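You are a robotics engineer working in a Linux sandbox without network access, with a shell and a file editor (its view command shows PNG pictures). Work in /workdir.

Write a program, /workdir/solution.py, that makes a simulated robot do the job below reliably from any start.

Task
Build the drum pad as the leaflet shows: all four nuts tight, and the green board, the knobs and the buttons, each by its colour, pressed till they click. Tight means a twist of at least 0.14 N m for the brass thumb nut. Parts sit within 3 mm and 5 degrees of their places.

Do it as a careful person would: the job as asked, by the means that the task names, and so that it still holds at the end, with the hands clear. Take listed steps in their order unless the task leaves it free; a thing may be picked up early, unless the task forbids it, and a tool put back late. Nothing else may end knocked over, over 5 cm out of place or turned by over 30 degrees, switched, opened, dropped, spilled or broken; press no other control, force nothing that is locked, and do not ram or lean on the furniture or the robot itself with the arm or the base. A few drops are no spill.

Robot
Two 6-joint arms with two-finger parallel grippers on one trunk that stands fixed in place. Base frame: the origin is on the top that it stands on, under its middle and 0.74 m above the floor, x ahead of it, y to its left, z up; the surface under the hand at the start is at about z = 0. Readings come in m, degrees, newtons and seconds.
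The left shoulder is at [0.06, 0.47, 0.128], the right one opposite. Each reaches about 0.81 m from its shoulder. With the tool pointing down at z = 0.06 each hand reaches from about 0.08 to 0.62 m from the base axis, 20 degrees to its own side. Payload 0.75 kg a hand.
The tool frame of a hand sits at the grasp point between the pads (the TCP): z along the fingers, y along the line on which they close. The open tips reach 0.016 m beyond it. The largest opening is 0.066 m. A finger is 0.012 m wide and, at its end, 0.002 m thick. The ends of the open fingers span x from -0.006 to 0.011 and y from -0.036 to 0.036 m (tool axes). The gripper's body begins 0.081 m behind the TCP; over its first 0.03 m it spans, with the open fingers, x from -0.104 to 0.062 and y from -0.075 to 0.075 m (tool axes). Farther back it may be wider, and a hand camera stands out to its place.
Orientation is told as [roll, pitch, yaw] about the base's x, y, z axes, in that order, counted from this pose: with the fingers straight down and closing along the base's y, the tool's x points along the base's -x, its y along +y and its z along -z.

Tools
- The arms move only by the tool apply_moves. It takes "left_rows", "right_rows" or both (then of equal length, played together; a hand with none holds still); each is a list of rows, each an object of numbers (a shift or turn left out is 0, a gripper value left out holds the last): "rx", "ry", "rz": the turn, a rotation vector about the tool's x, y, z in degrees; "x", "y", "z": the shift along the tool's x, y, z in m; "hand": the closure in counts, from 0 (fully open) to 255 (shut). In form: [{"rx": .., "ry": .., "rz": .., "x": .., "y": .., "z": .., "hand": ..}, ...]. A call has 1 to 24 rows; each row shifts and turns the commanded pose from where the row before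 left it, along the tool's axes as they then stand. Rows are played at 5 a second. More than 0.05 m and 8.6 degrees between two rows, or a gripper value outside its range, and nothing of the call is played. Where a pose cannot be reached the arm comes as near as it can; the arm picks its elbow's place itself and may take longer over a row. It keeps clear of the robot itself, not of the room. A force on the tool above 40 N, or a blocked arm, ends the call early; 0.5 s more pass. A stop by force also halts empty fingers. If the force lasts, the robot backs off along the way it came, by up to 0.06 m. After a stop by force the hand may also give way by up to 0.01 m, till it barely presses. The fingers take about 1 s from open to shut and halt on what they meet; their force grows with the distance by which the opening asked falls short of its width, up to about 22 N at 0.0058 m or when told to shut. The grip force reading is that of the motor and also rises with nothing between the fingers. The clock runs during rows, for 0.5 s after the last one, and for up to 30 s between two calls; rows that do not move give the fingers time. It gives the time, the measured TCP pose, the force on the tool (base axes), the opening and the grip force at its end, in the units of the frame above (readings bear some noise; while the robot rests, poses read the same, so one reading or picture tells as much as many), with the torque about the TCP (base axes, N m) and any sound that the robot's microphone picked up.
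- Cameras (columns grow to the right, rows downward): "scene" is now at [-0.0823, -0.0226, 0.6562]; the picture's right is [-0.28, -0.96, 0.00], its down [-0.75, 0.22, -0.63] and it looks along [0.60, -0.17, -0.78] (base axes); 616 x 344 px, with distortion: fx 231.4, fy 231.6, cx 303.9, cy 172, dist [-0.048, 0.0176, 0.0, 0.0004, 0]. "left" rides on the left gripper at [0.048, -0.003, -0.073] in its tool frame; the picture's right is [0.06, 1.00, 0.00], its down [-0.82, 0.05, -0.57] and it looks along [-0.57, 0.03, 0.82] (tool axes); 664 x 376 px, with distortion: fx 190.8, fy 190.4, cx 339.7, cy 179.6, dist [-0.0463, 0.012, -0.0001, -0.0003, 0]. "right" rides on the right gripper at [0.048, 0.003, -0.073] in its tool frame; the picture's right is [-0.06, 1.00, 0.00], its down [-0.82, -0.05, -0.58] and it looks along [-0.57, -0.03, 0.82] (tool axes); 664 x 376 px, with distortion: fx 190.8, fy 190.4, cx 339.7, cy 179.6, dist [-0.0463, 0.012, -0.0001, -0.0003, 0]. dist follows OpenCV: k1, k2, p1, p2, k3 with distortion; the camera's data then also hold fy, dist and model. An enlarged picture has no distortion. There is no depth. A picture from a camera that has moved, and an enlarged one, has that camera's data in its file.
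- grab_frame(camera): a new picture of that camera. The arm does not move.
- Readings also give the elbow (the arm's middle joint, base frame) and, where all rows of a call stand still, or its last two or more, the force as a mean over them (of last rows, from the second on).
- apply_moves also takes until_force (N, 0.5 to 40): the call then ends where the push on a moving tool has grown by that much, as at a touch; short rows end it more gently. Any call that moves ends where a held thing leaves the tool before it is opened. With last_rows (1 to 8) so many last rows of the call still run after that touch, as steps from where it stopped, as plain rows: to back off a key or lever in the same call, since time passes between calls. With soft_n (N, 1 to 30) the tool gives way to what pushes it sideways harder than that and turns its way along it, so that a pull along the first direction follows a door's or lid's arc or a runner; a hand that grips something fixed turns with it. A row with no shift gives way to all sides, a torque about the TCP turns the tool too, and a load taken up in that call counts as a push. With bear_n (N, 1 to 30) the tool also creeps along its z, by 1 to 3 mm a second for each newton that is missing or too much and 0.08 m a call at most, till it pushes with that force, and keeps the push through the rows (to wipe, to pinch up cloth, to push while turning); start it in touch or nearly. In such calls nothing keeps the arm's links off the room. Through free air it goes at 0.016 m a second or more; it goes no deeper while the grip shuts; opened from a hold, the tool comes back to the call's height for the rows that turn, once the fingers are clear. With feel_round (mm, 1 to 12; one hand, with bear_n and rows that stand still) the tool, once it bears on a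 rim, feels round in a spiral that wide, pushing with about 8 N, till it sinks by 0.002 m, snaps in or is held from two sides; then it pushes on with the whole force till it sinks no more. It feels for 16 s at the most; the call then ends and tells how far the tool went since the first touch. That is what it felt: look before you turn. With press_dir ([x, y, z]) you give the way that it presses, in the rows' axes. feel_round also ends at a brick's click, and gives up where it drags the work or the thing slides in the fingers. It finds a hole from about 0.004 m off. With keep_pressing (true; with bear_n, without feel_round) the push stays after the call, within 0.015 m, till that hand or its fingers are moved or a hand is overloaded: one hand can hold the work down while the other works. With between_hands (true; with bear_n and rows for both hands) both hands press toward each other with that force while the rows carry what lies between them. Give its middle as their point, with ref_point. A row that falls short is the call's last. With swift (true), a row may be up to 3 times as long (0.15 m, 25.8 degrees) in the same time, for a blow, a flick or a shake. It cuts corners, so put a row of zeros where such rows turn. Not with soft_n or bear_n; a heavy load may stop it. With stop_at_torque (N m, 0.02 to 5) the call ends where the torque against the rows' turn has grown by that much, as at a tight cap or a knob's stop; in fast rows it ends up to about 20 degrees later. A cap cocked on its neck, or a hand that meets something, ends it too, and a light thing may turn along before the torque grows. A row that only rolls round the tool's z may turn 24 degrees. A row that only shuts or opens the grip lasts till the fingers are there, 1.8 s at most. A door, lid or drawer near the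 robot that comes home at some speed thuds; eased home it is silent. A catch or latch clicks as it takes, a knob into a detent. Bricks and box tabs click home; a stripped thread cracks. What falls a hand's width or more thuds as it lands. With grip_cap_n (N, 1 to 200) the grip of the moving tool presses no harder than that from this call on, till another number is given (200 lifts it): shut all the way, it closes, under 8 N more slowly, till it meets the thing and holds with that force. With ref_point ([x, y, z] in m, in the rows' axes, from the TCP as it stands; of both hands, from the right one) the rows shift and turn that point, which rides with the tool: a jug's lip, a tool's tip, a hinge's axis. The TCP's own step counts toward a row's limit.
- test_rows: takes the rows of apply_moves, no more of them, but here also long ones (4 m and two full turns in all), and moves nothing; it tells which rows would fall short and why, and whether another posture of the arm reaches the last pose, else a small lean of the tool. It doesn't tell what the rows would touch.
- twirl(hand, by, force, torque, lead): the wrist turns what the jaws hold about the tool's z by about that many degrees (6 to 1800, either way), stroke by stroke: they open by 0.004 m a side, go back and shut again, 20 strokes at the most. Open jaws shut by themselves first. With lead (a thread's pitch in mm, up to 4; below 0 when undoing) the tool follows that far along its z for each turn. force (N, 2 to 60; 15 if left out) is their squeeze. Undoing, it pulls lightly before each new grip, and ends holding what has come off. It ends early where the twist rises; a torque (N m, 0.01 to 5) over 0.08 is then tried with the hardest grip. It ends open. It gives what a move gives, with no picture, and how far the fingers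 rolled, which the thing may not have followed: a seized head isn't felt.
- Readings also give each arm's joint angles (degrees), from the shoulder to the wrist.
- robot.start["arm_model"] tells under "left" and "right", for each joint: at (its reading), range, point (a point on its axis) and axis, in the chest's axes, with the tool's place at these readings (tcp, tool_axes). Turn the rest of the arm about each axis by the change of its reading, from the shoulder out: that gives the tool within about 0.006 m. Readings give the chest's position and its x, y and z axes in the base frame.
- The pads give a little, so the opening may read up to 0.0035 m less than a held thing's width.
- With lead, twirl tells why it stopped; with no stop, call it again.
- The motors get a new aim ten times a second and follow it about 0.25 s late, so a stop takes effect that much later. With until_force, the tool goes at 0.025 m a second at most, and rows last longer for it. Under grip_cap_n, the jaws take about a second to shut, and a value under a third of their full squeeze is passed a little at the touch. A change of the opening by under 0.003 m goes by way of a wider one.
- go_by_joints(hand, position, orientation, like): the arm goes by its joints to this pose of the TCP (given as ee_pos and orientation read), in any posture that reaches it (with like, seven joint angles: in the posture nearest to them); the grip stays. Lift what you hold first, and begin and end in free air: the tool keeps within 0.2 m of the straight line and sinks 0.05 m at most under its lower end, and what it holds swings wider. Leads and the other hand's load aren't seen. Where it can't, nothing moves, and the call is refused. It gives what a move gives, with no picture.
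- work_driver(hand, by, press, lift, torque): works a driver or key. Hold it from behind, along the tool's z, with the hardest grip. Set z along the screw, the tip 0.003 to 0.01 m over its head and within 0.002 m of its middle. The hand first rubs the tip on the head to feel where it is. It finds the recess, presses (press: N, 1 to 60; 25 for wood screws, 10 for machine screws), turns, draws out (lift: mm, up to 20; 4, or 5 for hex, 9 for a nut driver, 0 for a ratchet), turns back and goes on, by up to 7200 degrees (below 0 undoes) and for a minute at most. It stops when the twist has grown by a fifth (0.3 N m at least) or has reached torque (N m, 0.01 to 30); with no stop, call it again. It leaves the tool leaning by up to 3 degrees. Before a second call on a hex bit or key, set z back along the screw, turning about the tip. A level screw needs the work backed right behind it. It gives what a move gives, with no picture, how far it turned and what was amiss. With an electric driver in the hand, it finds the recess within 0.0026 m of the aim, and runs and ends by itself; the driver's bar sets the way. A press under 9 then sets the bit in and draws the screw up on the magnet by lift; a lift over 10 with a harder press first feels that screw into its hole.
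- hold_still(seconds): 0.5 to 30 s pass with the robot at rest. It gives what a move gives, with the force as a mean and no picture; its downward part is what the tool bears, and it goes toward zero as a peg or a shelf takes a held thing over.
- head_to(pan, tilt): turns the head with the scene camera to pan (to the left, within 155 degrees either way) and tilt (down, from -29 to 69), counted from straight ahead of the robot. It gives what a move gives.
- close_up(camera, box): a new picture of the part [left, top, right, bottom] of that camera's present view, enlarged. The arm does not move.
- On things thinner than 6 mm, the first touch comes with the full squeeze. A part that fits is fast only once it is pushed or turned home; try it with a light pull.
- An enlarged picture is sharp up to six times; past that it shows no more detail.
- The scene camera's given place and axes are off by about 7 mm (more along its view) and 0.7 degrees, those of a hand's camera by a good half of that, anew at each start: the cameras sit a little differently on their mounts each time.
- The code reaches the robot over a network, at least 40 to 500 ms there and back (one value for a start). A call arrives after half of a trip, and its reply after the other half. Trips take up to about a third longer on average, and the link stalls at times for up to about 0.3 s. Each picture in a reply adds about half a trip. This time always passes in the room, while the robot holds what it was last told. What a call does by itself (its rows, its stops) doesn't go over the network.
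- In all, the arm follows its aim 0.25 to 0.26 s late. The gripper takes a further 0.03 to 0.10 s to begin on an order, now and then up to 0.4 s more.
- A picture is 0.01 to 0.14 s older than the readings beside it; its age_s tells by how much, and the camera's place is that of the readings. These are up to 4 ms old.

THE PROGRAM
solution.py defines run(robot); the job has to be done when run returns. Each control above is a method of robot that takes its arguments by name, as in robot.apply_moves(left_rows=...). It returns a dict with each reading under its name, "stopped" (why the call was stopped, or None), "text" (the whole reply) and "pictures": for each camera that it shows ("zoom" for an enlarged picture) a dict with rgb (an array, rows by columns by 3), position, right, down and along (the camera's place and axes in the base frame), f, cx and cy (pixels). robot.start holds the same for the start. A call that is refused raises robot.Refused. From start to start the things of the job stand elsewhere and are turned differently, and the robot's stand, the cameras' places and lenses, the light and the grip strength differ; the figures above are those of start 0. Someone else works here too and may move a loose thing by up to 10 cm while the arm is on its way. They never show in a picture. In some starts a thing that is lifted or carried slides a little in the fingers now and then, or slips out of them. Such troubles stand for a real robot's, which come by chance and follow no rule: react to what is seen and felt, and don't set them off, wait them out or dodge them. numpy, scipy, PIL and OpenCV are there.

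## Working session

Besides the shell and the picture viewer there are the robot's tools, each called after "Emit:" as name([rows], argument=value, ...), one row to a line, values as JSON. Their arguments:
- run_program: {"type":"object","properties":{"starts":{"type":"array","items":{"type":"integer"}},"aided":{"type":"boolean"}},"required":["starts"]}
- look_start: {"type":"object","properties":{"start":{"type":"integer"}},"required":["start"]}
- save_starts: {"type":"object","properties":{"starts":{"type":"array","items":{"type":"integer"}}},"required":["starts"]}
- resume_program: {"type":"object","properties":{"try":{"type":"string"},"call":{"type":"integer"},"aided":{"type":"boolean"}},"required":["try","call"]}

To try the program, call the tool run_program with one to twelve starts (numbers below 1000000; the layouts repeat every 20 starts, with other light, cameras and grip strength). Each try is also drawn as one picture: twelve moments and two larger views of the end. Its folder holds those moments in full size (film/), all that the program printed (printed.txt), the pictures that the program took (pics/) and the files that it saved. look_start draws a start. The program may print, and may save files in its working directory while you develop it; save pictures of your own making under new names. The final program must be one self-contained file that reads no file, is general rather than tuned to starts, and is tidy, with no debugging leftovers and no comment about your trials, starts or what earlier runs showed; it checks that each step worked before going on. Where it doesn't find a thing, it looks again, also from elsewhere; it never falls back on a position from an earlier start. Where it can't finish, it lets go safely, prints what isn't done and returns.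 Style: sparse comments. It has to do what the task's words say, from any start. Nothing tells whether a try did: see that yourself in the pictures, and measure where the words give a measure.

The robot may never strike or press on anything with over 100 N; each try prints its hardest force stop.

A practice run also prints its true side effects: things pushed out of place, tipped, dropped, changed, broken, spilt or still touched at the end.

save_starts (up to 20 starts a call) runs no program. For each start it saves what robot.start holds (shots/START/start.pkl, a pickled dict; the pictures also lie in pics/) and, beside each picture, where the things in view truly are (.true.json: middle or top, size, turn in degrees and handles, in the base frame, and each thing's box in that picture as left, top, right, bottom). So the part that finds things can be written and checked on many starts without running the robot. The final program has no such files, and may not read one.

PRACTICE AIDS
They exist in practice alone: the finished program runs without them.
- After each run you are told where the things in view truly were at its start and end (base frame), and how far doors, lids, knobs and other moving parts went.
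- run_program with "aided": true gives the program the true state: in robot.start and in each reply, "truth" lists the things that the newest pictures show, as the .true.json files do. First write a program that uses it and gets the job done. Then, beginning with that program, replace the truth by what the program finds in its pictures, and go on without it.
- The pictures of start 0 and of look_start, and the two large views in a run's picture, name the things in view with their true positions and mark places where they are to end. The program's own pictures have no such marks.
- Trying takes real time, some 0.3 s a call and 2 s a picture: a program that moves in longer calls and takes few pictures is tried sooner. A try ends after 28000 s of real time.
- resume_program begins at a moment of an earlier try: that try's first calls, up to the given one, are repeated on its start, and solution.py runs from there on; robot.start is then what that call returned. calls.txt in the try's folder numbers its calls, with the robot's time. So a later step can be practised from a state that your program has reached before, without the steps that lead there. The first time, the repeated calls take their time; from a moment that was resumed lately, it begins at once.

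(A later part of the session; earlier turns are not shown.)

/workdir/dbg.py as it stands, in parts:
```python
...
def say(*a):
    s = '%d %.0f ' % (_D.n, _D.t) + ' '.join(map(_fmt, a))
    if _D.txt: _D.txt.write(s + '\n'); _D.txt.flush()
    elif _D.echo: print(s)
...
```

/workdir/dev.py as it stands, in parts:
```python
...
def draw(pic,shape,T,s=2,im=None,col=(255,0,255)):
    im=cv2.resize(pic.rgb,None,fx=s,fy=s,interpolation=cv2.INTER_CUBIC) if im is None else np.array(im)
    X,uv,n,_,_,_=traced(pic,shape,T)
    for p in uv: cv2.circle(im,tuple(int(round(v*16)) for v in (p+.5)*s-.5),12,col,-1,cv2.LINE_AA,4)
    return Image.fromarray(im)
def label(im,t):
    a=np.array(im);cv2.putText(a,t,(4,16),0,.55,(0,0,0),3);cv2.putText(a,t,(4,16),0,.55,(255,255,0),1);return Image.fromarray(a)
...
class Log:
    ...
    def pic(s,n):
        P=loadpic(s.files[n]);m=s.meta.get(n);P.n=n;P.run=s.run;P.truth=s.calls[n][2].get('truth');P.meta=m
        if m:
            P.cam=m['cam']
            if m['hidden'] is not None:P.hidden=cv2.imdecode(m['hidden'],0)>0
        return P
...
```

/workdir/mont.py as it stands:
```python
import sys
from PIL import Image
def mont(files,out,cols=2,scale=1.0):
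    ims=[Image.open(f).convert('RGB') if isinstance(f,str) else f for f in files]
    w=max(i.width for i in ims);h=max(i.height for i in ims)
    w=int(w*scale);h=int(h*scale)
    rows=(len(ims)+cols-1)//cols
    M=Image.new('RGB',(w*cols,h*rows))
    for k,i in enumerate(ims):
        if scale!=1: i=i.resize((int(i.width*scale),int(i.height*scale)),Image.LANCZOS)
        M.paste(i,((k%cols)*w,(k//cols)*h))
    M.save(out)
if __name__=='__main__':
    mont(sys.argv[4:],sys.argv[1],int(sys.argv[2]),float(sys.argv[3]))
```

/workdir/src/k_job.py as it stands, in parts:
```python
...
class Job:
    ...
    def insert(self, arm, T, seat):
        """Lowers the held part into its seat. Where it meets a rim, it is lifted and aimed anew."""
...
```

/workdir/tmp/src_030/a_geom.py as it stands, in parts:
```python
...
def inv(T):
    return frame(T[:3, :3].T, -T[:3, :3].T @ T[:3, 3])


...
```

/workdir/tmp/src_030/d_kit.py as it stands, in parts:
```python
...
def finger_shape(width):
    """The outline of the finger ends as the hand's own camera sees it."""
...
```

```bash
cd /workdir; n=$(grep -n "===== top plate 0" runs/034_start219/say.txt | cut -d: -f1); grep "fingers\|look left" runs/034_start219/say.txt | head -8 | cut -c1-170; sed -n "$n,\$p" runs/034_start219/say.txt | grep -v "note$\| case " | head -32 | cut -c1-150; cat tmp/w.py | head -30
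```

```text
17 19 fingers left 0.40 [-0.4 3.2 -4.0 0.0 -0.0 -0.0] [-1.1 0.2 -0.0 -0.0 -0.0 -0.0]
19 22 fingers left 0.50 [-3.9 5.5 2.1 0.1 -0.1 -0.1] [-1.0 -0.1 0.2 0.0 -0.0 0.1]
21 25 fingers left 0.43 [-2.2 4.4 -0.5 -0.1 -0.0 0.0] [-0.9 0.4 0.1 0.0 -0.0 -0.2]
23 28 look left 38.53 0.91 387.62 [15.5 10.7 -8.8 2.3 1.4 -2.0] True
25 32 look left 2.80 0.89 338.41 [-2.8 -5.0 -1.8 -0.1 0.1 0.1] True
27 35 look left 2.45 0.92 316.56 [0.3 -1.4 1.6 -0.4 0.6 -0.2] True
29 38 look left 2.48 0.51 161.20 [-1.3 0.4 -0.1 0.5 -0.2 -0.3] True
32 46 fingers right 0.92 [4.9 -0.1 -2.0 -0.0 -0.1 0.1] [-1.0 0.4 0.2 0.0 -0.0 -0.0]
116 178 ===== top plate 0
116 178 grip plate 2.51 ('left', 0, 10, np.float64(4.71238898038469), np.float64(0.1), 0.012) [-30.0 28.5 91.8 -9.7 52.4 63.0]
119 187 look left 3.04 0.72 183.86 [3.6 -1.2 2.6 -0.6 -0.0 0.2] True
120 187 examine plate 0.81 [-0.9 234.7 29.0] 0.47 ERR[-0.9 2.7 -0.0] tilt 0/0 foot 21 True
120 187 grip plate 0.55 ('left', 0, 10, np.float64(4.71238898038469), np.float64(0.1), 0.012) [-30.3 27.0 93.8 -9.7 51.8 63.2]
122 193   creep [0.9 -0.5 -5.0] miss [-0.4 0.5 4.6]
123 194   creep [0.4 -0.5 -4.6] miss [-0.1 0.4 4.2]
124 196 closed 0.00 [2.3 -1.3 4.3 -0.4 -0.3 0.3]
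124 196 TROUBLE the fingers missed the plate
124 196 ===== top plate 1
134 204 grip plate 2.51 ('left', 0, 10, np.float64(4.71238898038469), np.float64(0.1), 0.012) [-30.4 27.9 92.7 -9.7 52.4 63.2]
136 218 look left 1.79 0.74 192.26 [0.4 -0.7 -0.4 0.1 0.2 -0.0] True
137 218 examine plate 0.81 [-0.6 234.3 29.1] 0.49 ERR[-0.6 2.3 0.1] tilt 0/0 foot 21 True
137 218 grip plate 0.55 ('left', 0, 10, np.float64(4.71238898038469), np.float64(0.1), 0.012) [-30.3 27.0 93.8 -9.7 51.7 63.2]
139 224   creep [0.9 0.7 -4.2] miss [-0.5 -0.5 4.2]
140 226   creep [0.5 0.5 -4.2] miss [-0.3 -0.5 4.0]
141 227 closed 0.00 [1.5 -1.5 4.1 -1.1 -0.6 -0.6]
141 227 TROUBLE the fingers missed the plate
141 227 ===== top plate 2
151 234 grip plate 2.52 ('left', 0, 10, np.float64(4.71238898038469), np.float64(0.1), 0.012) [-30.2 28.3 92.0 -9.7 52.7 63.6]
153 249 look left 1.71 0.74 188.63 [0.4 -0.7 -0.1 -0.1 0.1 0.0] True
154 249 examine plate 0.81 [2.6 234.0 29.1] 0.34 ERR[-0.4 2.0 0.1] tilt 0/0 foot 21 True
154 249 grip plate 0.54 ('left', 0, 10, np.float64(4.71238898038469), np.float64(0.1), 0.012) [-30.1 27.5 92.9 -9.7 52.2 63.7]
156 255   creep [-0.0 0.4 -4.2] miss [0.2 -0.2 4.1]
157 256   creep [-0.2 0.2 -4.1] miss [0.7 -0.5 4.1]
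158 258 closed 0.00 [4.0 -1.7 4.1 -0.5 -0.3 -0.3]
158 258 TROUBLE the fingers missed the plate
158 258 ===== top plate 3
168 265 grip plate 2.52 ('left', 0, 10, np.float64(4.71238898038469), np.float64(0.1), 0.012) [-30.1 28.4 91.8 -9.6 52.8 63.7]
170 280 look left 1.67 0.73 187.46 [-0.4 -0.5 -0.0 0.1 0.3 -0.0] True
171 280 examine plate 0.81 [4.0 233.6 28.9] 0.51 ERR[-0.0 2.6 -0.1] tilt 0/0 foot 21 True
171 280 grip plate 0.54 ('left', 0, 10, np.float64(4.71238898038469), np.float64(0.1), 0.012) [-30.0 27.7 92.7 -9.7 52.0 63.8]
"""python3 tmp/w.py cols scale RUN:n,n RUN:n  -> pictures with fitted parts"""
import sys;sys.path.insert(0,'/workdir')
from dev import *
ims=[]
for a in sys.argv[3:]:
    run,ns=a.split(':');L=Log(run.replace('_','_start'));P={v['pic']:v for n,v in L.of('part')}
    for n in map(int,ns.split(',')):
        p=L.pic(n);p.rgb=(255*(p.rgb/255.)**.75).astype(np.uint8);v=P.get(n)
        im=draw(p,[k for k in KINDS if k.name==v['kind']][0].shape,inv(p.cam)@v['pose'],1) if v else Image.fromarray(p.rgb)
        ims.append(label(im,'%s %d'%(run,n)))
mont(ims,'/workdir/tmp/a.png',int(sys.argv[1]),float(sys.argv[2]))
```

```bash
cd /workdir; cat > tmp/f1.py <<'E'
import sys;sys.path.insert(0,'/workdir')
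from dev import *
L=Log('034_start219');ims=[]
for n in (17,19,21,32):
    p=L.pic(n);m=L.meta[n];p.hidden=None
    ims.append(label(draw(p,finger_shape(m['width']),inv(m['mount']),1),str(n)))
mont(ims,'/workdir/tmp/a.png',2,0.9)
E
python3 tmp/f1.py; grep -h " fingers \(left\|right\)" runs/0[23]*/say.txt | awk '{print $5}' | sort -n | head -30 | tr '\n' ' '; grep -h " fingers \(left\|right\)" runs/0[23]*/say.txt | wc -l
```

```text
0.40 0.43 0.50 0.56 0.67 0.70 0.73 0.73 0.76 0.76 0.78 0.79 0.80 0.80 0.80 0.81 0.81 0.81 0.82 0.82 0.82 0.82 0.83 0.83 0.83 0.83 0.83 0.83 0.83 0.83 203
```

View /workdir/tmp/a.png

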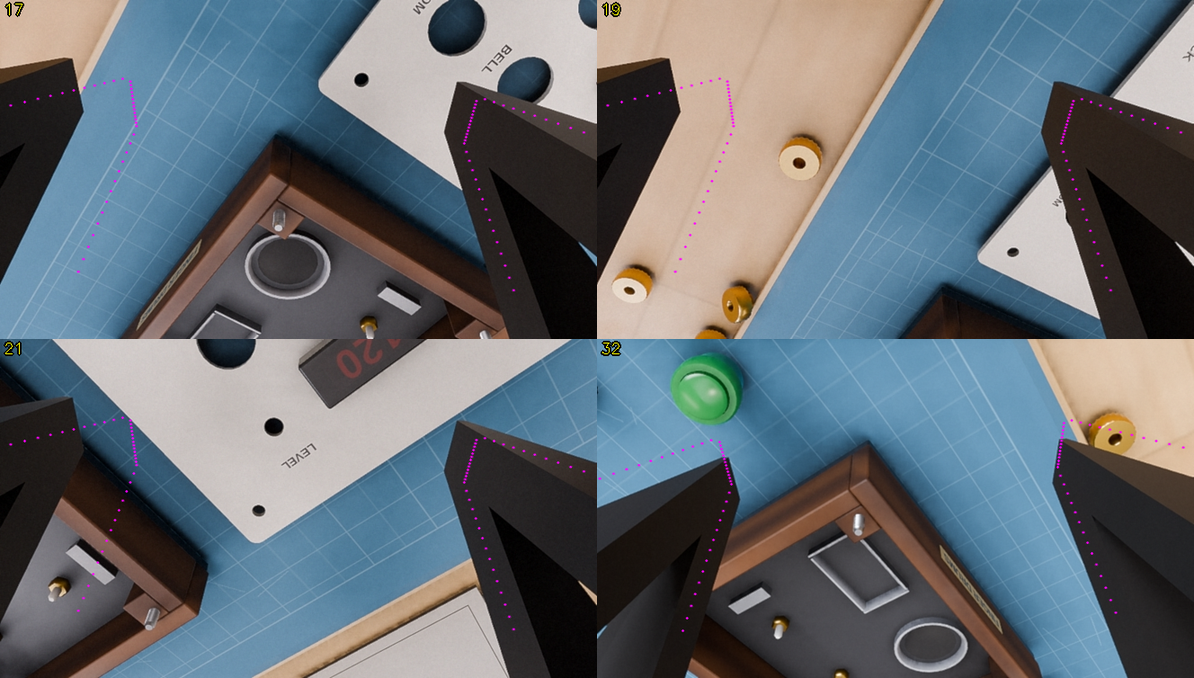

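```bash
cd /workdir; sed -n '/^def traced/,$p' src/b_edges.py; cat src/h_head.py; python3 - <<'E'
import glob,re,numpy as np
np.set_printoptions(precision=2,suppress=True)
v={}
for f in glob.glob('runs/0*/say.txt'):
    for l in open(f):
        m=re.match(r'\d+ \d+ fingers (\w+) ([\d.]+) \[([^\]]*)\]',l)
        if m and float(m.group(2))>.6: v[(f.split('start')[1].split('/')[0],m.group(1))]=[float(m.group(2))]+[float(x) for x in m.group(3).split()]
a=np.array(list(v.values()));print(len(a),a.mean(0),a.std(0),a.min(0),a.max(0));print(np.corrcoef(a[:,1:4].T))
print([(k,x) for k,x in v.items() if x[0]<.79])
E
```

```text
def traced(pic, shape, T):
    """A shape at pose T in the camera's frame: its points, their pixels and inward normals, tones, weights."""
    rows = shape.seen_from(inv(T)[:3, 3])
    X = apply(T, rows[:, :3])
    uv = pic.project(X)
    keep = (X[:, 2] > 0.02) & (np.abs(X[:, :2]).max(1) < 2.3 * X[:, 2]) & pic.shows(uv)
    rows, X, uv = rows[keep], X[keep], uv[keep]
    slope = np.stack([(pic.project(X + 1e-5 * e) - uv) / 1e-5 for e in np.eye(3)], -1)
    along = unit(np.einsum("nij,nj->ni", slope, rows[:, 3:6] @ T[:3, :3].T))
    normal = along[:, ::-1] * [1, -1]
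    inward = np.einsum("nij,nj->ni", slope, rows[:, 6:9] @ T[:3, :3].T)
    normal *= np.where((normal * inward).sum(1) < 0, -1, 1)[:, None]
    return X, uv, normal, np.einsum("ni,nij->nj", normal, slope), rows[:, 9:12], rows[:, 12]


def edge_strength(pic, uv, normal, tone, steps, blur=1.0):
    """The colour step across each point's edge, at the given distances along its normal."""
    along = normal[:, ::-1] * [1, -1]
    at = uv[:, None] + normal[:, None] * steps[None, :, None]
    side = np.array([-1.0, 0, 1.0])[:, None, None, None] * blur * along[None, :, None]
    half = blur * normal[None, :, None]
    step = (sample(pic.lab, at + side + half) - sample(pic.lab, at + side - half)).mean(0)
    signed = np.einsum("nsc,nc->ns", step, tone)
    strength = np.where(tone.any(1)[:, None], signed, np.linalg.norm(step, axis=2))
    return np.maximum(strength, 0) * pic.shows(at, 1)


def nearest_edges(pic, uv, normal, tone, reach):
    """For each point the distance to the picture's best edge near it, and how distinct that is."""
    pitch = max(0.5, reach / 10)
    steps = np.arange(-np.ceil(reach / pitch) - 1, np.ceil(reach / pitch) + 2) * pitch
    g = edge_strength(pic, uv, normal, tone, steps, max(1.0, pitch * 0.7))
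    mid = g[:, 1:-1]
    peak = (mid >= g[:, :-2]) & (mid > g[:, 2:]) & (mid > 1.5)
    merit = peak * np.sqrt(mid) * np.exp(-0.5 * (steps[1:-1] / (0.8 * reach)) ** 2)
    k, i = merit.argmax(1) + 1, np.arange(len(uv))
    a, b, c = g[i, k - 1], g[i, k], g[i, k + 1]
    distance = steps[k] + pitch * np.clip(0.5 * (a - c) / np.minimum(a - 2 * b + c, -1e-6), -0.5, 0.5)
    return distance, (merit.max(1) > 0) * np.clip((b - 1.0) / 6.0, 0, 1)


class Fit:
    """A fitted pose, its information matrix, the share of the model's edges found, and their count."""

    def __init__(self, pose, info, share, count):
        self.pose, self.info, self.share, self.count = pose, info, share, count


def fit(views, shape, pose, prior, reaches, moving_camera=False, guess=None):
    """Fits a shape's pose in views, pairs of a picture and its camera's pose.

    With moving_camera the shape stands still, and pose is that of the tool that carries the cameras.
    prior is the information matrix of the given pose, guess another pose to begin from.
    """
    T = pose if guess is None else guess
    info, share, count = np.zeros((6, 6)), 0.0, 0.0
    for reach in reaches:
        J, r, w, weight, near = [], [], [], [], []
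        for pic, cam in views:
            world = T @ cam if moving_camera else cam
            X, uv, normal, slope, tone, wt = traced(pic, shape, inv(world) if moving_camera else inv(cam) @ T)
            if len(X) == 0:
                continue
            scale = max(1.5, reach * pic.f[0] / views[0][0].f[0])
            distance, clear = nearest_edges(pic, uv, normal, tone, scale)
            g = slope @ world[:3, :3].T * (-1 if moving_camera else 1)
            J.append(np.hstack([g, np.cross(apply(world, X) - T[:3, 3], g)]))
            r.append(distance), w.append(clear * wt), weight.append(wt), near.append(np.full(len(X), scale))
        if sum(map(len, r)) < 6:
            return Fit(T, np.zeros((6, 6)), 0.0, 0.0)
        J, r, w, weight, near = map(np.concatenate, (J, r, w, weight, near))
        d, away = np.zeros(6), offset(T, pose)
        for narrow in (1.0, 0.6, 0.4, 0.35):
            k = w / (1 + ((r - J @ d) / (narrow * near)) ** 2) ** 2 / (0.6 * near) ** 2
            info = J.T @ (J * k[:, None])
            d = np.linalg.solve(info + prior, J.T @ (k * r) - prior @ away)
        T = nudged(T, d)
        count = float((w * np.exp(-0.5 * ((r - J @ d) / (0.5 * near)) ** 2)).sum())
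        share = count / weight.sum()
    return Fit(T, info, share, count)


def likely_views(pic, shape, cams, count):
    """Of many camera poses close to the first, the indices of those that best explain the blurred picture."""
    X, _, normal, _, tone, _ = traced(pic, shape, inv(cams[0]))
    if len(X) < 10:
        return [0]
    some = slice(None, None, len(X) // 220 + 1)
    X, normal, tone = apply(cams[0], X[some]), normal[some], tone[some]
    soft, scores = slopes(cv2.GaussianBlur(pic.lab, (0, 0), 3.0)), []
    for batch in np.array_split(np.array(cams), len(cams) // 300 + 1):
        uv = pic.project((X[None] - batch[:, None, :3, 3]) @ batch[:, :3, :3])
        step = sum(sample(s, uv) * normal[None, :, k, None] for k, s in enumerate(soft))
        scores.append((np.tanh((step * tone).sum(2) / 1.2) * pic.shows(uv)).sum(1))
    return list(np.argsort(-np.concatenate(scores))[:count])


# ---------------------------------------------------------------- the head camera

def rough_kit(pic):
    """The kit's pose in the base frame, from the blue mat with the dark case in its middle."""
    x, y = np.mgrid[-200:201:5, -370:371:5]
    on_mat, on_case = (np.abs(x) < MAT_HALF[0]) & (np.abs(y) < MAT_HALF[1]), (np.abs(x - 15) < 95) & (np.abs(y) < 103)
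    pattern = np.dstack([on_mat & ~on_case, 0.5 * on_case]).astype(np.float32)
    grid = np.dstack([*np.mgrid[-50:801:5, -650:651:5], np.full((171, 261), MAT_TOP)]) * MM
    found = []
    for yaw in np.arange(-30, 31, 3) * DEG:
        lab = sample(pic.lab, pic.pixels(grid @ turn_z(yaw).T))
        blue = np.tanh((np.percentile(lab[..., 2], 60) - 18 - lab[..., 2]) / 5)
        dark = np.tanh((0.55 * np.percentile(lab[..., 0], 60) - lab[..., 0]) / 8)
        match = cv2.matchTemplate(np.dstack([blue, 0.5 * dark]).astype(np.float32), pattern, cv2.TM_CCOEFF_NORMED)
        i, j = np.unravel_index(match.argmax(), match.shape)
        found.append((match[i, j], frame(turn_z(yaw), turn_z(yaw) @ (grid[i + 40, j + 74] * [1, 1, 0]))))
    return max(found, key=lambda f: f[0])[1]


class Head:
    def __init__(self, robot, bench):
        self.robot, self.bench = robot, bench
        self.whole, self.correction = None, np.eye(4)

    def picture(self, box):
        pic = Picture(self.robot.close_up(camera="scene", box=box)["pictures"]["zoom"])
        pic.cam = self.correction @ pic.told
        note_picture(pic)  #dbg
        return pic

    def zoom(self, point, radius):
        return self.picture(self.whole.box_round(apply(inv(self.correction @ self.whole.told), point), radius))

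    def find_kit(self):
        for pan, tilt in ((-5, 56), (-12, 50), (8, 50), (0, 42)):
            self.robot.head_to(pan=pan, tilt=tilt)
            self.whole = Picture(self.robot.grab_frame(camera="scene")["pictures"]["scene"])
            self.correction = inv(rough_kit(self.whole))
            views = [(pic, pic.cam) for pic in (self.zoom(np.array([0, y, 0.02]), 0.2) for y in (-0.15, 0.15))]
            found = max((fit(views, self.bench.landmarks, np.eye(4), spread(20, 0.8), [20, 14, 10, 6, 4, 2, 1.5],
                             guess=place(x, y, 0)) for x in (-8, 8) for y in (-8, 8)), key=lambda f: f.count)
            say("kit", found.share, inv(self.correction)[:3, 3] / MM, offset(found.pose, np.eye(4)) / U6)  #dbg
            if found.share > 0.45:
                self.correction = inv(found.pose) @ self.correction
                self.whole.cam = self.correction @ self.whole.told
                level = turn_z(rotvec(self.correction[:3, :3])[2])
                self.bench.base = frame(level, (self.whole.cam[:3, 3] - level @ self.whole.told[:3, 3]) * [1, 1, 0])
                self.bench.arrange()
                return
        raise Trouble("the case wasn't found")

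    def tiles(self):
        """Enlarged pictures that together show the bench as far as the arms reach."""
        spots = [(x, y, 0) for x in (0.56, 0.32, 0.11) for y in (-0.26, 0.2)]
        return [self.zoom(apply(self.bench.base, spot), 0.165) for spot in spots]

    def find_case(self):
        """Follows the case, which can slide on the mat, and the plate, which has play on the studs."""
        bench = self.bench
        pic = self.zoom(bench.case[:3, 3] + 0.05 * EZ, 0.11)
        views, prior = [(pic, pic.cam)], spread((30, 30, 0.01), (0.01, 0.01, 10))
        cover = Edges(blocks=bench.part_blocks()).at(inv(bench.case))
        for span in (0, 12, 30):
            guesses = {(x * span, y * span, a * span / 3) for x in (-1, 0, 1) for y in (-1, 0, 1) for a in (-1, 0, 1)}
            top = max((fit(views, bench.work.at(inv(bench.case)) + cover, bench.case, prior, [12, 8, 5, 3, 2, 1.5],
                           guess=bench.case @ place(x, y, 0, yaw)) for x, y, yaw in guesses), key=lambda f: f.count)
            if top.share > 0.6:
                front = fit(views, case_front() + cover, top.pose, prior, [5, 3, 2, 1.5])
                say("case", top.share, offset(top.pose, bench.case) / U6, front.share, offset(front.pose, np.eye(4)) / U6)  #dbg
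                bench.move_case(front.pose if bench.lid is not None and front.share > 0.6 else top.pose, top.pose @ inv(bench.case))
                return

    def find_plate(self, pose, hand):
        """Where the plate is, given its height and the pose of the hand that holds it."""
        cover = (block(-21, 0, (92, 82), -190, -72) + block(-8, 0, (32, 50), -80, 16)).at(inv(pose) @ hand)
        pic = self.zoom(pose[:3, 3], 0.1)
        found = fit([(pic, pic.cam)], PLATE.shape + cover, pose, spread((4, 4, 0.01), (0.01, 0.01, 2)), [8, 5, 3, 2, 1.5])
        say("head plate", found.share, found.count, offset(found.pose, pose) / U6)  #dbg
        return found.pose if found.share > 0.5 and found.count > 60 else pose
175 [ 0.9   0.33  0.38 -0.52  0.   -0.07 -0.01] [0.06 3.24 2.49 3.91 0.14 0.07 0.2 ] [  0.67  -8.4   -6.3  -10.3   -0.3   -0.2   -0.5 ] [ 0.98  8.7   7.7  10.3   0.4   0.1   0.5 ]
[[ 1.    0.04 -0.55]
 [ 0.04  1.    0.03]
 [-0.55  0.03  1.  ]]
[(('150', 'left'), [0.78, -1.5, 2.5, -7.2, -0.2, -0.2, 0.1]), (('141', 'left'), [0.76, -4.9, 1.4, 6.5, -0.1, -0.1, -0.1]), (('178', 'left'), [0.73, -6.9, 3.3, 4.5, 0.0, -0.1, -0.3]), (('154', 'left'), [0.7, 1.5, 2.7, -2.3, 0.0, -0.1, -0.3]), (('87', 'left'), [0.73, -0.8, -1.3, -0.5, 0.1, -0.1, -0.2]), (('104', 'left'), [0.67, -0.6, 2.1, 6.4, -0.1, -0.1, -0.0])]
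```

```bash
cd /workdir; ls; wc -l src/*.py; cat src/g_arm.py
```

```text
__pycache__
build.py
dbg.py
dev.py
exp
mont.py
pics
runs
shots
solution.py
src
start0
tmp
   207 src/a_geom.py
   211 src/b_edges.py
    57 src/c_kin.py
    86 src/d_kit.py
   155 src/e_parts.py
   126 src/f_bench.py
   399 src/g_arm.py
    81 src/h_head.py
   212 src/i_find.py
   171 src/j_plan.py
   107 src/j_wrench.py
   399 src/k_job.py
  2211 total


# ---------------------------------------------------------------- an arm

STIFFNESS = np.array([43.0, 265.0, 227.0, 78.0, 37.0, 10.4])
SAG = np.array([[0, 0, 0], [2.83, 1.83, 0.97], [0, 2.1, 0.15], [0, 0, 5.0], [0, 0, 2.0], [0, 0, 0]]) * DEG
WIDEST = 0.066
FINGER_BOX = [230, 110, 450, 235]
ERROR_SPREAD = np.r_[np.array([3, 1, 1, 3, 3, 3]) * DEG,
                     np.array([10, 10, 4]) * MM, np.full(3, DEG), np.full(3, 1.5 * MM), np.full(3, 0.3 * DEG)]


def closure(width):
    return float(np.clip(255 * (1 - width / WIDEST), 0, 255))


class Arm:
    """One arm. q is its joint angles as read, command the pose that the rows have led to.

    error holds the offsets of the joints, of the arm's foot and of the hand, as learnt from pictures.
    """

    def __init__(self, robot, side, bench):
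        self.robot, self.side, self.bench = robot, side, bench
        self.link = Linkage(robot.start, side)
        self.lens = Picture(robot.start["pictures"][side])
        self.mount = inv(self.link.first_pose) @ self.lens.told
        self.error, self.doubt, self.sightings = np.zeros(18), np.diag(ERROR_SPREAD ** 2), []
        self.way, self.bias = np.zeros(6), np.zeros(6)
        self.held, self.parked, self.calibrated = None, False, False
        self.random = np.random.default_rng(0)
        self.read(robot.start)
        self.lose_track()

    def read(self, reply):
        R = Rotation.from_euler("xyz", reply[self.side + "_orientation"], degrees=True).as_matrix() @ DOWN
        self.q = self.link.angles(frame(R, reply[self.side + "_ee_pos"]))
        self.width = reply[self.side + "_gripper_width"]
        self.force = np.array(reply[self.side + "_force"])
        self.twist = -float(R[:, 2] @ reply[self.side + "_ft_torque"])

    def call(self, control, **arguments):
        reply = self.bench.listen(getattr(self.robot, control)(**arguments))
        self.read(reply)
        return reply

    # Where the hand truly is.

    def foot(self):
        shoulder = frame(None, self.link.shoulder)
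        return nudged(self.bench.base @ shoulder, self.error[6:12]) @ inv(shoulder)

    def true(self, q):
        return self.foot() @ self.link.pose(q + self.error[:6]) @ nudged(np.eye(4), self.error[12:])

    def solve(self, T):
        return self.link.angles(inv(self.foot()) @ T @ inv(nudged(np.eye(4), self.error[12:]))) - self.error[:6]

    def leeway(self, q):
        """How far the joints are from their limits."""
        return float(np.minimum(q - self.link.LOW, self.link.HIGH - q).min())

    @property
    def pose(self):
        return self.true(self.q)

    @property
    def shoulder(self):
        return apply(self.foot(), self.link.shoulder)

    def bearing(self, point):
        d = point - self.shoulder
        return np.arctan2(d[1], d[0])

    def jacobian(self, q, point=(0, 0, 0)):
        return np.kron(np.eye(2), self.foot()[:3, :3]) @ self.link.jacobian(q + self.error[:6], point)

    def error_slopes(self, q):
        T = self.true(q)
        of_foot = np.eye(6)
        of_foot[:3, 3:] = np.cross(np.eye(3), T[:3, 3] - self.shoulder).T
        return np.hstack([self.jacobian(q), of_foot, np.kron(np.eye(2), T[:3, :3])])

    def pose_doubt(self):
        J = self.error_slopes(self.q)
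        return J @ self.doubt @ J.T

    def learn(self, found):
        """Refits the error to all sightings, trusting those most that were made in a like posture."""
        self.sightings = (self.sightings + [(self.q, found)])[-50:]
        for _ in range(3 if len(self.sightings) < 8 else 2):
            H = np.diag(ERROR_SPREAD ** -2.0)
            b = -H @ self.error
            for q, seen in self.sightings:
                apart = min(1.0, 0.25 + norm(q - self.q) / (25 * DEG))
                W = seen.info @ np.linalg.inv(np.eye(6) + np.linalg.inv(spread(0.7 * apart, 0.15 * apart)) @ seen.info)
                J, r = self.error_slopes(q), offset(seen.pose, self.true(q))
                W = W if seen is found else W / (1 + r @ W @ r / 30)
                H, b = H + J.T @ W @ J, b + J.T @ W @ r
            self.doubt = np.linalg.inv(H)
            self.error = self.error + self.doubt @ b

    # Pictures.

    def picture(self, box=None):
        if box is None:
            pic = Picture(self.bench.listen(self.robot.grab_frame(camera=self.side))["pictures"][self.side])
        else:
            pic = Picture(self.bench.listen(self.robot.close_up(camera=self.side, box=box))["pictures"]["zoom"])
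        pic.cam, pic.height_doubt = self.pose @ self.mount, 0.4 * MM + 2 * np.sqrt(self.pose_doubt()[2, 2])
        mask = np.zeros((pic.h, pic.w), np.uint8)
        outline = np.array([(9.9, -0.6, 16), (16.5, 12.6, -14), (26, 150, -25), (-100, 150, -100),
                            (-40, 9, -95), (-12.1, 2.3, -14), (-2.3, -0.6, 16)]) * MM + EY * self.width / 2
        for s in (1, -1):
            cv2.fillPoly(mask, [np.int32(pic.project(apply(inv(self.mount), outline * [1, s, 1])).round())], 1)
        pic.hidden = mask > 0
        note_picture(pic, self)  #dbg
        return pic

    def zoom(self, point, radius):
        return self.picture(self.lens.box_round(apply(inv(self.pose @ self.mount), point), radius))

    def find_fingers(self):
        """Measures how the camera sits on the hand."""
        pic = self.picture(FINGER_BOX)
        pic.hidden = None
        shape, prior = finger_shape(self.width), spread(3.5, 0.25)
        found = max((fit([(pic, np.eye(4))], shape, self.mount, prior, [30, 24, 16, 10, 6, 4, 2, 2], True,
                         shifted(self.mount, np.array([x, y, 0]) * MM)) for x in (-4, 1, 6) for y in (-4, 0, 4)),
                    key=lambda f: f.count)
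        say("fingers", self.side, found.share, offset(found.pose, self.mount) / U6, offset(inv(self.link.pose(self.q)) @ pic.told, self.mount) / U6)  #dbg
        if found.share > 0.6:
            self.mount = found.pose
        return found.share > 0.6

    def look(self):
        """A whole picture, from which the arm also takes its bearings."""
        pic = self.picture()
        self.carry_along()
        T, shape = self.pose, self.bench.sight()
        doubt = self.pose_doubt() + np.linalg.inv(spread(1.0, 0.25))
        blur = pic.f[0] * np.sqrt(np.diag(doubt)[:3].max() / 0.15 ** 2 + np.diag(doubt)[3:].max())
        guesses, reaches = [T], [4, 3, 2, 1.5]
        if blur > 3:
            guesses += [nudged(T, d) for d in self.random.multivariate_normal(np.zeros(6), 1.5 * doubt, int(min(30 * blur ** 2, 5000)))]
            guesses = [guesses[i] for i in likely_views(pic, shape, [G @ self.mount for G in guesses], 7 if blur > 6 else 2)]
            reaches = [10, 7, 5, 3, 2, 1.5]
        found = max((fit([(pic, self.mount)], shape, T, np.linalg.inv(4 * doubt), reaches, True, G) for G in guesses),
                    key=lambda f: f.count)
        pic.sure = found.share > 0.45 and found.count > (90 if blur > 6 else 25)
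        say("look", self.side, blur, found.share, found.count, offset(found.pose, T) / U6, pic.sure)  #dbg
        if pic.sure:
            self.learn(found)
            pic.cam = self.pose @ self.mount
            self.carry_along()
        note_picture(pic, self, found)  #dbg
        return pic

    def carry_along(self):
        if self.held:
            self.held.pose = self.pose @ self.held.in_hand

    # Moving. Each joint rests anywhere within a band of friction round its command.

    def slack(self, q):
        """The middle and the half width of the band by which the command leads each joint."""
        T, axes, origins = self.link.chain(q)
        ends = np.array([origins[1], origins[2], origins[3], T[:3, 3]])
        levers = np.cross(axes[:, None], np.diff(ends, axis=0))[..., 2]
        middle = (levers * SAG).sum(1)
        return middle, np.array([0.22, 0.16, 0.43, 0.08, 0.12, 0.16]) * DEG + np.abs(middle) * [0, 0.49, 0, 0, 0, 0]

    def lose_track(self):
        """After a move that the robot steered itself, the command is only roughly known."""
        self.command, self.tracked = self.link.pose(self.q + self.slack(self.q)[0]), False
        self.bias = np.zeros(6)

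    def play(self, commands, width=None, rest=1, **options):
        """Leads the command through the given poses. Returns the last reply."""
        rows = []
        for T in commands:
            d, begin = offset(T, self.command), self.command
            rolls = norm(d[:3]) + norm(np.cross(d[3:], T[:3, 2])) < 1e-9
            pieces = int(max(norm(d[:3]) / 0.0495, norm(d[3:]) / ((23.9 if rolls else 8.5) * DEG))) + 1
            for k in range(1, pieces + 1):
                goal = nudged(begin, d * k / pieces)
                step, self.command = inv(self.command) @ goal, goal
                numbers = np.r_[step[:3, 3], rotvec(step[:3, :3]) / DEG].round(6)
                rows.append(dict(zip(("x", "y", "z", "rx", "ry", "rz"), numbers.tolist())))
        rows += [{"x": 0.0} for _ in range(rest)]
        if width is not None:
            rows[0]["hand"] = closure(width)
        for k in range(0, len(rows), 24):
            reply = self.call("apply_moves", **{self.side + "_rows": rows[k:k + 24]}, **options)
            if reply["stopped"] or "out of reach" in reply["text"]:
                say("STOPPED", reply["stopped"], extra(reply))  #dbg
                self.lose_track()
                break
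        note_move(self, reply)  #dbg
        self.carry_along()
        if self.held and (self.width < 0.008 or "left the tool" in reply["text"]):
            lost, self.held = self.held, None
            self.bench.lose(lost)
            raise Trouble("the %s slipped out" % lost.kind.name)
        return reply

    def follow(self, path, width=None, rest=1):
        """Takes the joints along a path, with the command ahead of them by what friction takes."""
        commands, last = [], self.q
        for q in path:
            self.way = np.where(np.abs(q - last) > 0.03 * DEG, np.sign(q - last), self.way)
            middle, half = self.slack(q)
            commands.append(self.link.pose(q + middle + half * self.way))
            last = q
        if self.play(commands, width, rest)["stopped"]:
            raise Trouble("the %s arm met something" % self.side)
        self.bias = last - self.q
        note_follow(self, last)  #dbg

    def slide(self, *poses, pace=0.012, width=None, rest=1):
        """Moves the hand in straight lines."""
        path = []
        for begin, T in zip((self.pose, *poses), poses):
            d = offset(T, begin)
            n = int(max(norm(d[:3]) / pace, norm(d[3:]) / (6 * DEG))) + 1
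            path += [self.solve(nudged(begin, d * t)) for t in np.r_[0.1, 1:n + 1][bool(path):] / n]
        self.follow([q for q in path if self.leeway(q) > -3 * DEG] or [self.q], width, rest)

    def creep(self, goal, point=(0, 0, 0), pace=0.003, free=True):
        """Takes a point of the tool to a goal close by. Rows that only shift are followed most exactly."""
        middle, half = self.slack(self.q)
        J, q, command, commands = self.jacobian(self.q, point), self.q, self.command, []
        begin = apply(self.pose, point)
        n = int(norm(goal - begin) / pace) + 1
        for k in range(1, n + 1):
            told = self.link.angles(command)
            per_shift = np.linalg.inv(self.link.jacobian(told))[:, :3]
            lead, wanted = told - middle - self.bias - q, begin + (goal - begin) * k / n - apply(self.true(q), point)
            best = np.zeros(3)
            for size in np.array([10, 5, 2, 0.7, 0.2]) * MM:
                shifts = np.vstack([best, best + self.random.normal(0, size, (400, 3))])
                leads = lead + shifts @ per_shift.T
                miss = (leads - np.clip(leads, -half, half)) @ J[:3].T - wanted
                best = shifts[np.argmin(miss ** 2 @ [1, 1, 0.5] + 0.015 * MM * np.linalg.norm(shifts, axis=1))]
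            if self.leeway(self.link.angles(shifted(command, best))) < -4 * DEG:
                break
            command = shifted(command, best)
            aim = self.link.angles(command) - middle - self.bias
            q = np.clip(q, aim - half, aim + half)
            commands.append(command)
        if self.play(commands, rest=2)["stopped"]:
            raise Trouble("the %s arm met something" % self.side)
        if free:
            self.bias = self.bias + q - self.q
        say("  creep", (goal - begin) / MM, "miss", (apply(self.pose, point) - goal) / MM)  #dbg
        return apply(self.pose, point) - goal

    def settle(self, goal, point=(0, 0, 0), within=0.5 * MM, tries=4):
        blocked = 0
        for _ in range(tries):
            off = apply(self.pose, point) - goal
            if norm(off * [1, 1, 0.4]) < within:
                break
            blocked += max(0, min(off[2], self.creep(goal, point)[2]))
            if blocked > 0.013:
                raise Trouble("the %s arm met something" % self.side)

    def outline(self, width):
        points, berth = hand_points(width)
        if self.held:
            load = apply(self.held.in_hand, self.held.kind.corners)
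            points, berth = np.vstack([points, load]), np.r_[berth, np.zeros(len(load))]
        return points, berth

    def clearance(self, poses, width, blocks):
        points, berth = self.outline(width)
        poses = np.array(poses)
        X = points @ poses[:, :3, :3].transpose(0, 2, 1) + poses[:, None, :3, 3]
        from_foot = np.linalg.norm(poses[:, :2, 3] - self.shoulder[:2], axis=1) - 0.16
        return np.minimum((distance(blocks, X) - berth).min(1), from_foot)

    def route(self, q, width):
        """A path to q that arches over, or draws back from, what is in the way."""
        blocks = self.bench.obstacles(self.held)
        t = np.linspace(0, 1, 41)[:, None]
        straight, arch = self.q + (q - self.q) * (1 - np.cos(np.pi * t)) / 2, np.minimum(1.5 * np.sin(np.pi * t), 1)
        choices = []
        for up, back in ((0, 0), (3, 0), (6, 0), (10, 0), (6, 12), (6, -14), (16, 0), (12, 25), (24, 0), (24, 25)):
            path = straight + arch * np.array([0, -up - 0.6 * back, back, 0, up - 0.4 * back, 0]) * DEG
            path = np.clip(path, np.minimum(self.link.LOW, straight), np.maximum(self.link.HIGH, straight))
            poses = np.array([self.true(p) for p in path])
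            room = self.clearance(poses, width, blocks)
            from_ends = [room[k] - MM + 0.3 * np.linalg.norm(poses[:, :2, 3] - poses[k, :2, 3], axis=1) for k in (0, -1)]
            lack = (np.minimum(np.minimum(*from_ends), 0.022) - room).max()
            choices.append((lack, path, poses))
            if lack <= 0:
                break
        lack, path, poses = min(choices, key=lambda c: c[0])
        if lack > 0.015:
            raise Trouble("the %s arm has no clear way" % self.side)
        steps = [offset(B, A) for A, B in zip(poses, poses[1:])]
        gone = np.cumsum([0] + [max(norm(d[:3]) / 0.042, norm(d[3:]) / (7.8 * DEG), 1e-6) for d in steps])
        pace = np.r_[0.35, 0.7, np.ones(max(0, int(np.ceil(gone[-1] - 1.85)))), 0.6, 0.2]
        marks = np.cumsum(pace) / pace.sum() * gone[-1]
        return np.stack([np.interp(marks, gone, column) for column in path.T], 1)

    def regain_track(self):
        T = self.link.pose(np.maximum(self.q + self.slack(self.q)[0], self.link.LOW))
        angles = Rotation.from_matrix(T[:3, :3] @ DOWN).as_euler("xyz", degrees=True)
        try:
            self.call("go_by_joints", hand=self.side, position=T[:3, 3].tolist(), orientation=angles.tolist())
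            self.command, self.tracked = T, True
        except self.robot.Refused as refusal:
            say("REFUSED", refusal)  #dbg
            self.lose_track()

    def travel(self, T, width=None):
        """Moves the hand through free air."""
        self.parked = False
        if not self.tracked:
            self.regain_track()
        self.follow(self.route(self.solve(T), max(self.width, width or 0)), width)

    def over(self, point, lean=0.0, turn=0.0):
        """The tool pose at a point that leans outward and is turned from the arm's bearing by so much."""
        return frame(turn_z(self.bearing(point) + turn) @ turn_y(np.pi - lean), point)

    def view(self, point, height=0.06, lean=15):
        """Brings the hand over a point, leaning outward at least so much."""
        poses = [self.over(point + EZ * height, a * DEG) for a in range(lean, 50, 5)]
        poses = [T for T in poses if self.leeway(self.solve(T)) > 8 * DEG]
        if poses:
            self.travel(poses[0], WIDEST)
        return bool(poses)

    def calibrate(self):
        inward = -np.sign(self.link.shoulder[1])
        for x, y in ((-0.12, -0.15), (-0.2, -0.22), (0, -0.2)):
            self.travel(self.over(np.array([x, y * inward, 0.17])), WIDEST)
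            if self.find_fingers():
                break
        for x, y, z, lean, turn in ((-30, -30, 150, 14, 0), (-50, -100, 120, 0, 50), (0, 0, 120, 30, 0), (-20, -110, 120, 0, -50),
                                    (-60, -80, 190, 10, 0), (-90, -40, 150, 5, 20), (-30, -90, 140, 10, -20)):
            if len(self.sightings) < 4:
                self.travel(self.over(np.array([x, y * inward, z]) * MM, lean * DEG, turn * inward * DEG))
                self.look()
        if len(self.sightings) < 2:
            raise Trouble("the %s hand's camera doesn't find the case" % self.side)
        self.calibrated = True

    def park(self):
        if not self.parked:
            self.travel(self.over(apply(self.foot(), self.link.shoulder + [0.26, 0.07 * np.sign(self.link.shoulder[1]), 0.11])))
            self.parked = True

    def set_opening(self, width):
        self.play([], width)

    def let_go(self, spare=0.01):
        if self.held:
            self.held.in_hand = self.held = None
        self.set_opening(min(self.width + spare, WIDEST))

    def rise(self, height, width=None):
        """Lifts the hand, leaning it outward as far as the arm's length demands."""
        if not self.tracked:
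            self.regain_track()
        T = shifted(self.pose, EZ * height)
        across = heading(self.bearing(T[:3, 3]) - np.pi / 2)
        poses = [nudged(T, np.r_[0, 0, 0, across * lean * DEG]) for lean in (0, 1, 2, 4, 7)]
        self.slide(next((P for P in poses if self.solve(P)[2] > self.link.LOW[2]), poses[-1]), width=width)

    def roll(self, angle, **options):
        n = int(abs(angle) / (23.8 * DEG)) + 1
        return self.play([self.command @ frame(turn_z(angle * k / n)) for k in range(1, n + 1)], rest=0, **options)

    def ease(self, depth, bearing):
        """Lets the joints rest, aiming lower by depth. If bearing, the shoulder's friction is taken up as well."""
        middle, half = self.slack(self.q)
        lead = (bearing * half[1] - depth / self.jacobian(self.q)[2, 1]) * np.eye(6)[1]
        self.play([self.link.pose(self.q + middle + self.bias + lead)], rest=0)

    def press(self, point, top, most, stray):
        """Bears down on top with the shoulder, ever harder, until something is heard or the point strays."""
        middle, half = self.slack(self.q)
        lever, heard = -self.jacobian(self.q, point)[2], len(self.bench.sounds)
        lead = middle + self.bias + half * [0, 1, 0, 0, 0, 0]
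        aim, force = self.q + lead, 0.0
        while force < most and len(self.bench.sounds) == heard and self.tracked:
            off = apply(self.pose, point) - top
            if max(norm(off[:2]), -off[2]) > stray:
                break
            aim[1] += (1.2 if force < 7 else 3) * MM / lever[1]
            force = max(0, (aim - lead - self.q)[1] * STIFFNESS[1] / lever[1])
            goal = self.link.pose(aim + force * lever / STIFFNESS * [0, 0, 1, 1, 1, 0])
            if off[2] < 2.2 * MM and most < 10:  # rows without a turn keep the wrist from jerking
                goal = shifted(self.command, apply(goal, -self.link.hand) - apply(self.command, -self.link.hand))
            self.play([goal])
            say("  press", force, (apply(self.pose, point) - top) / MM, self.force)  #dbg
```

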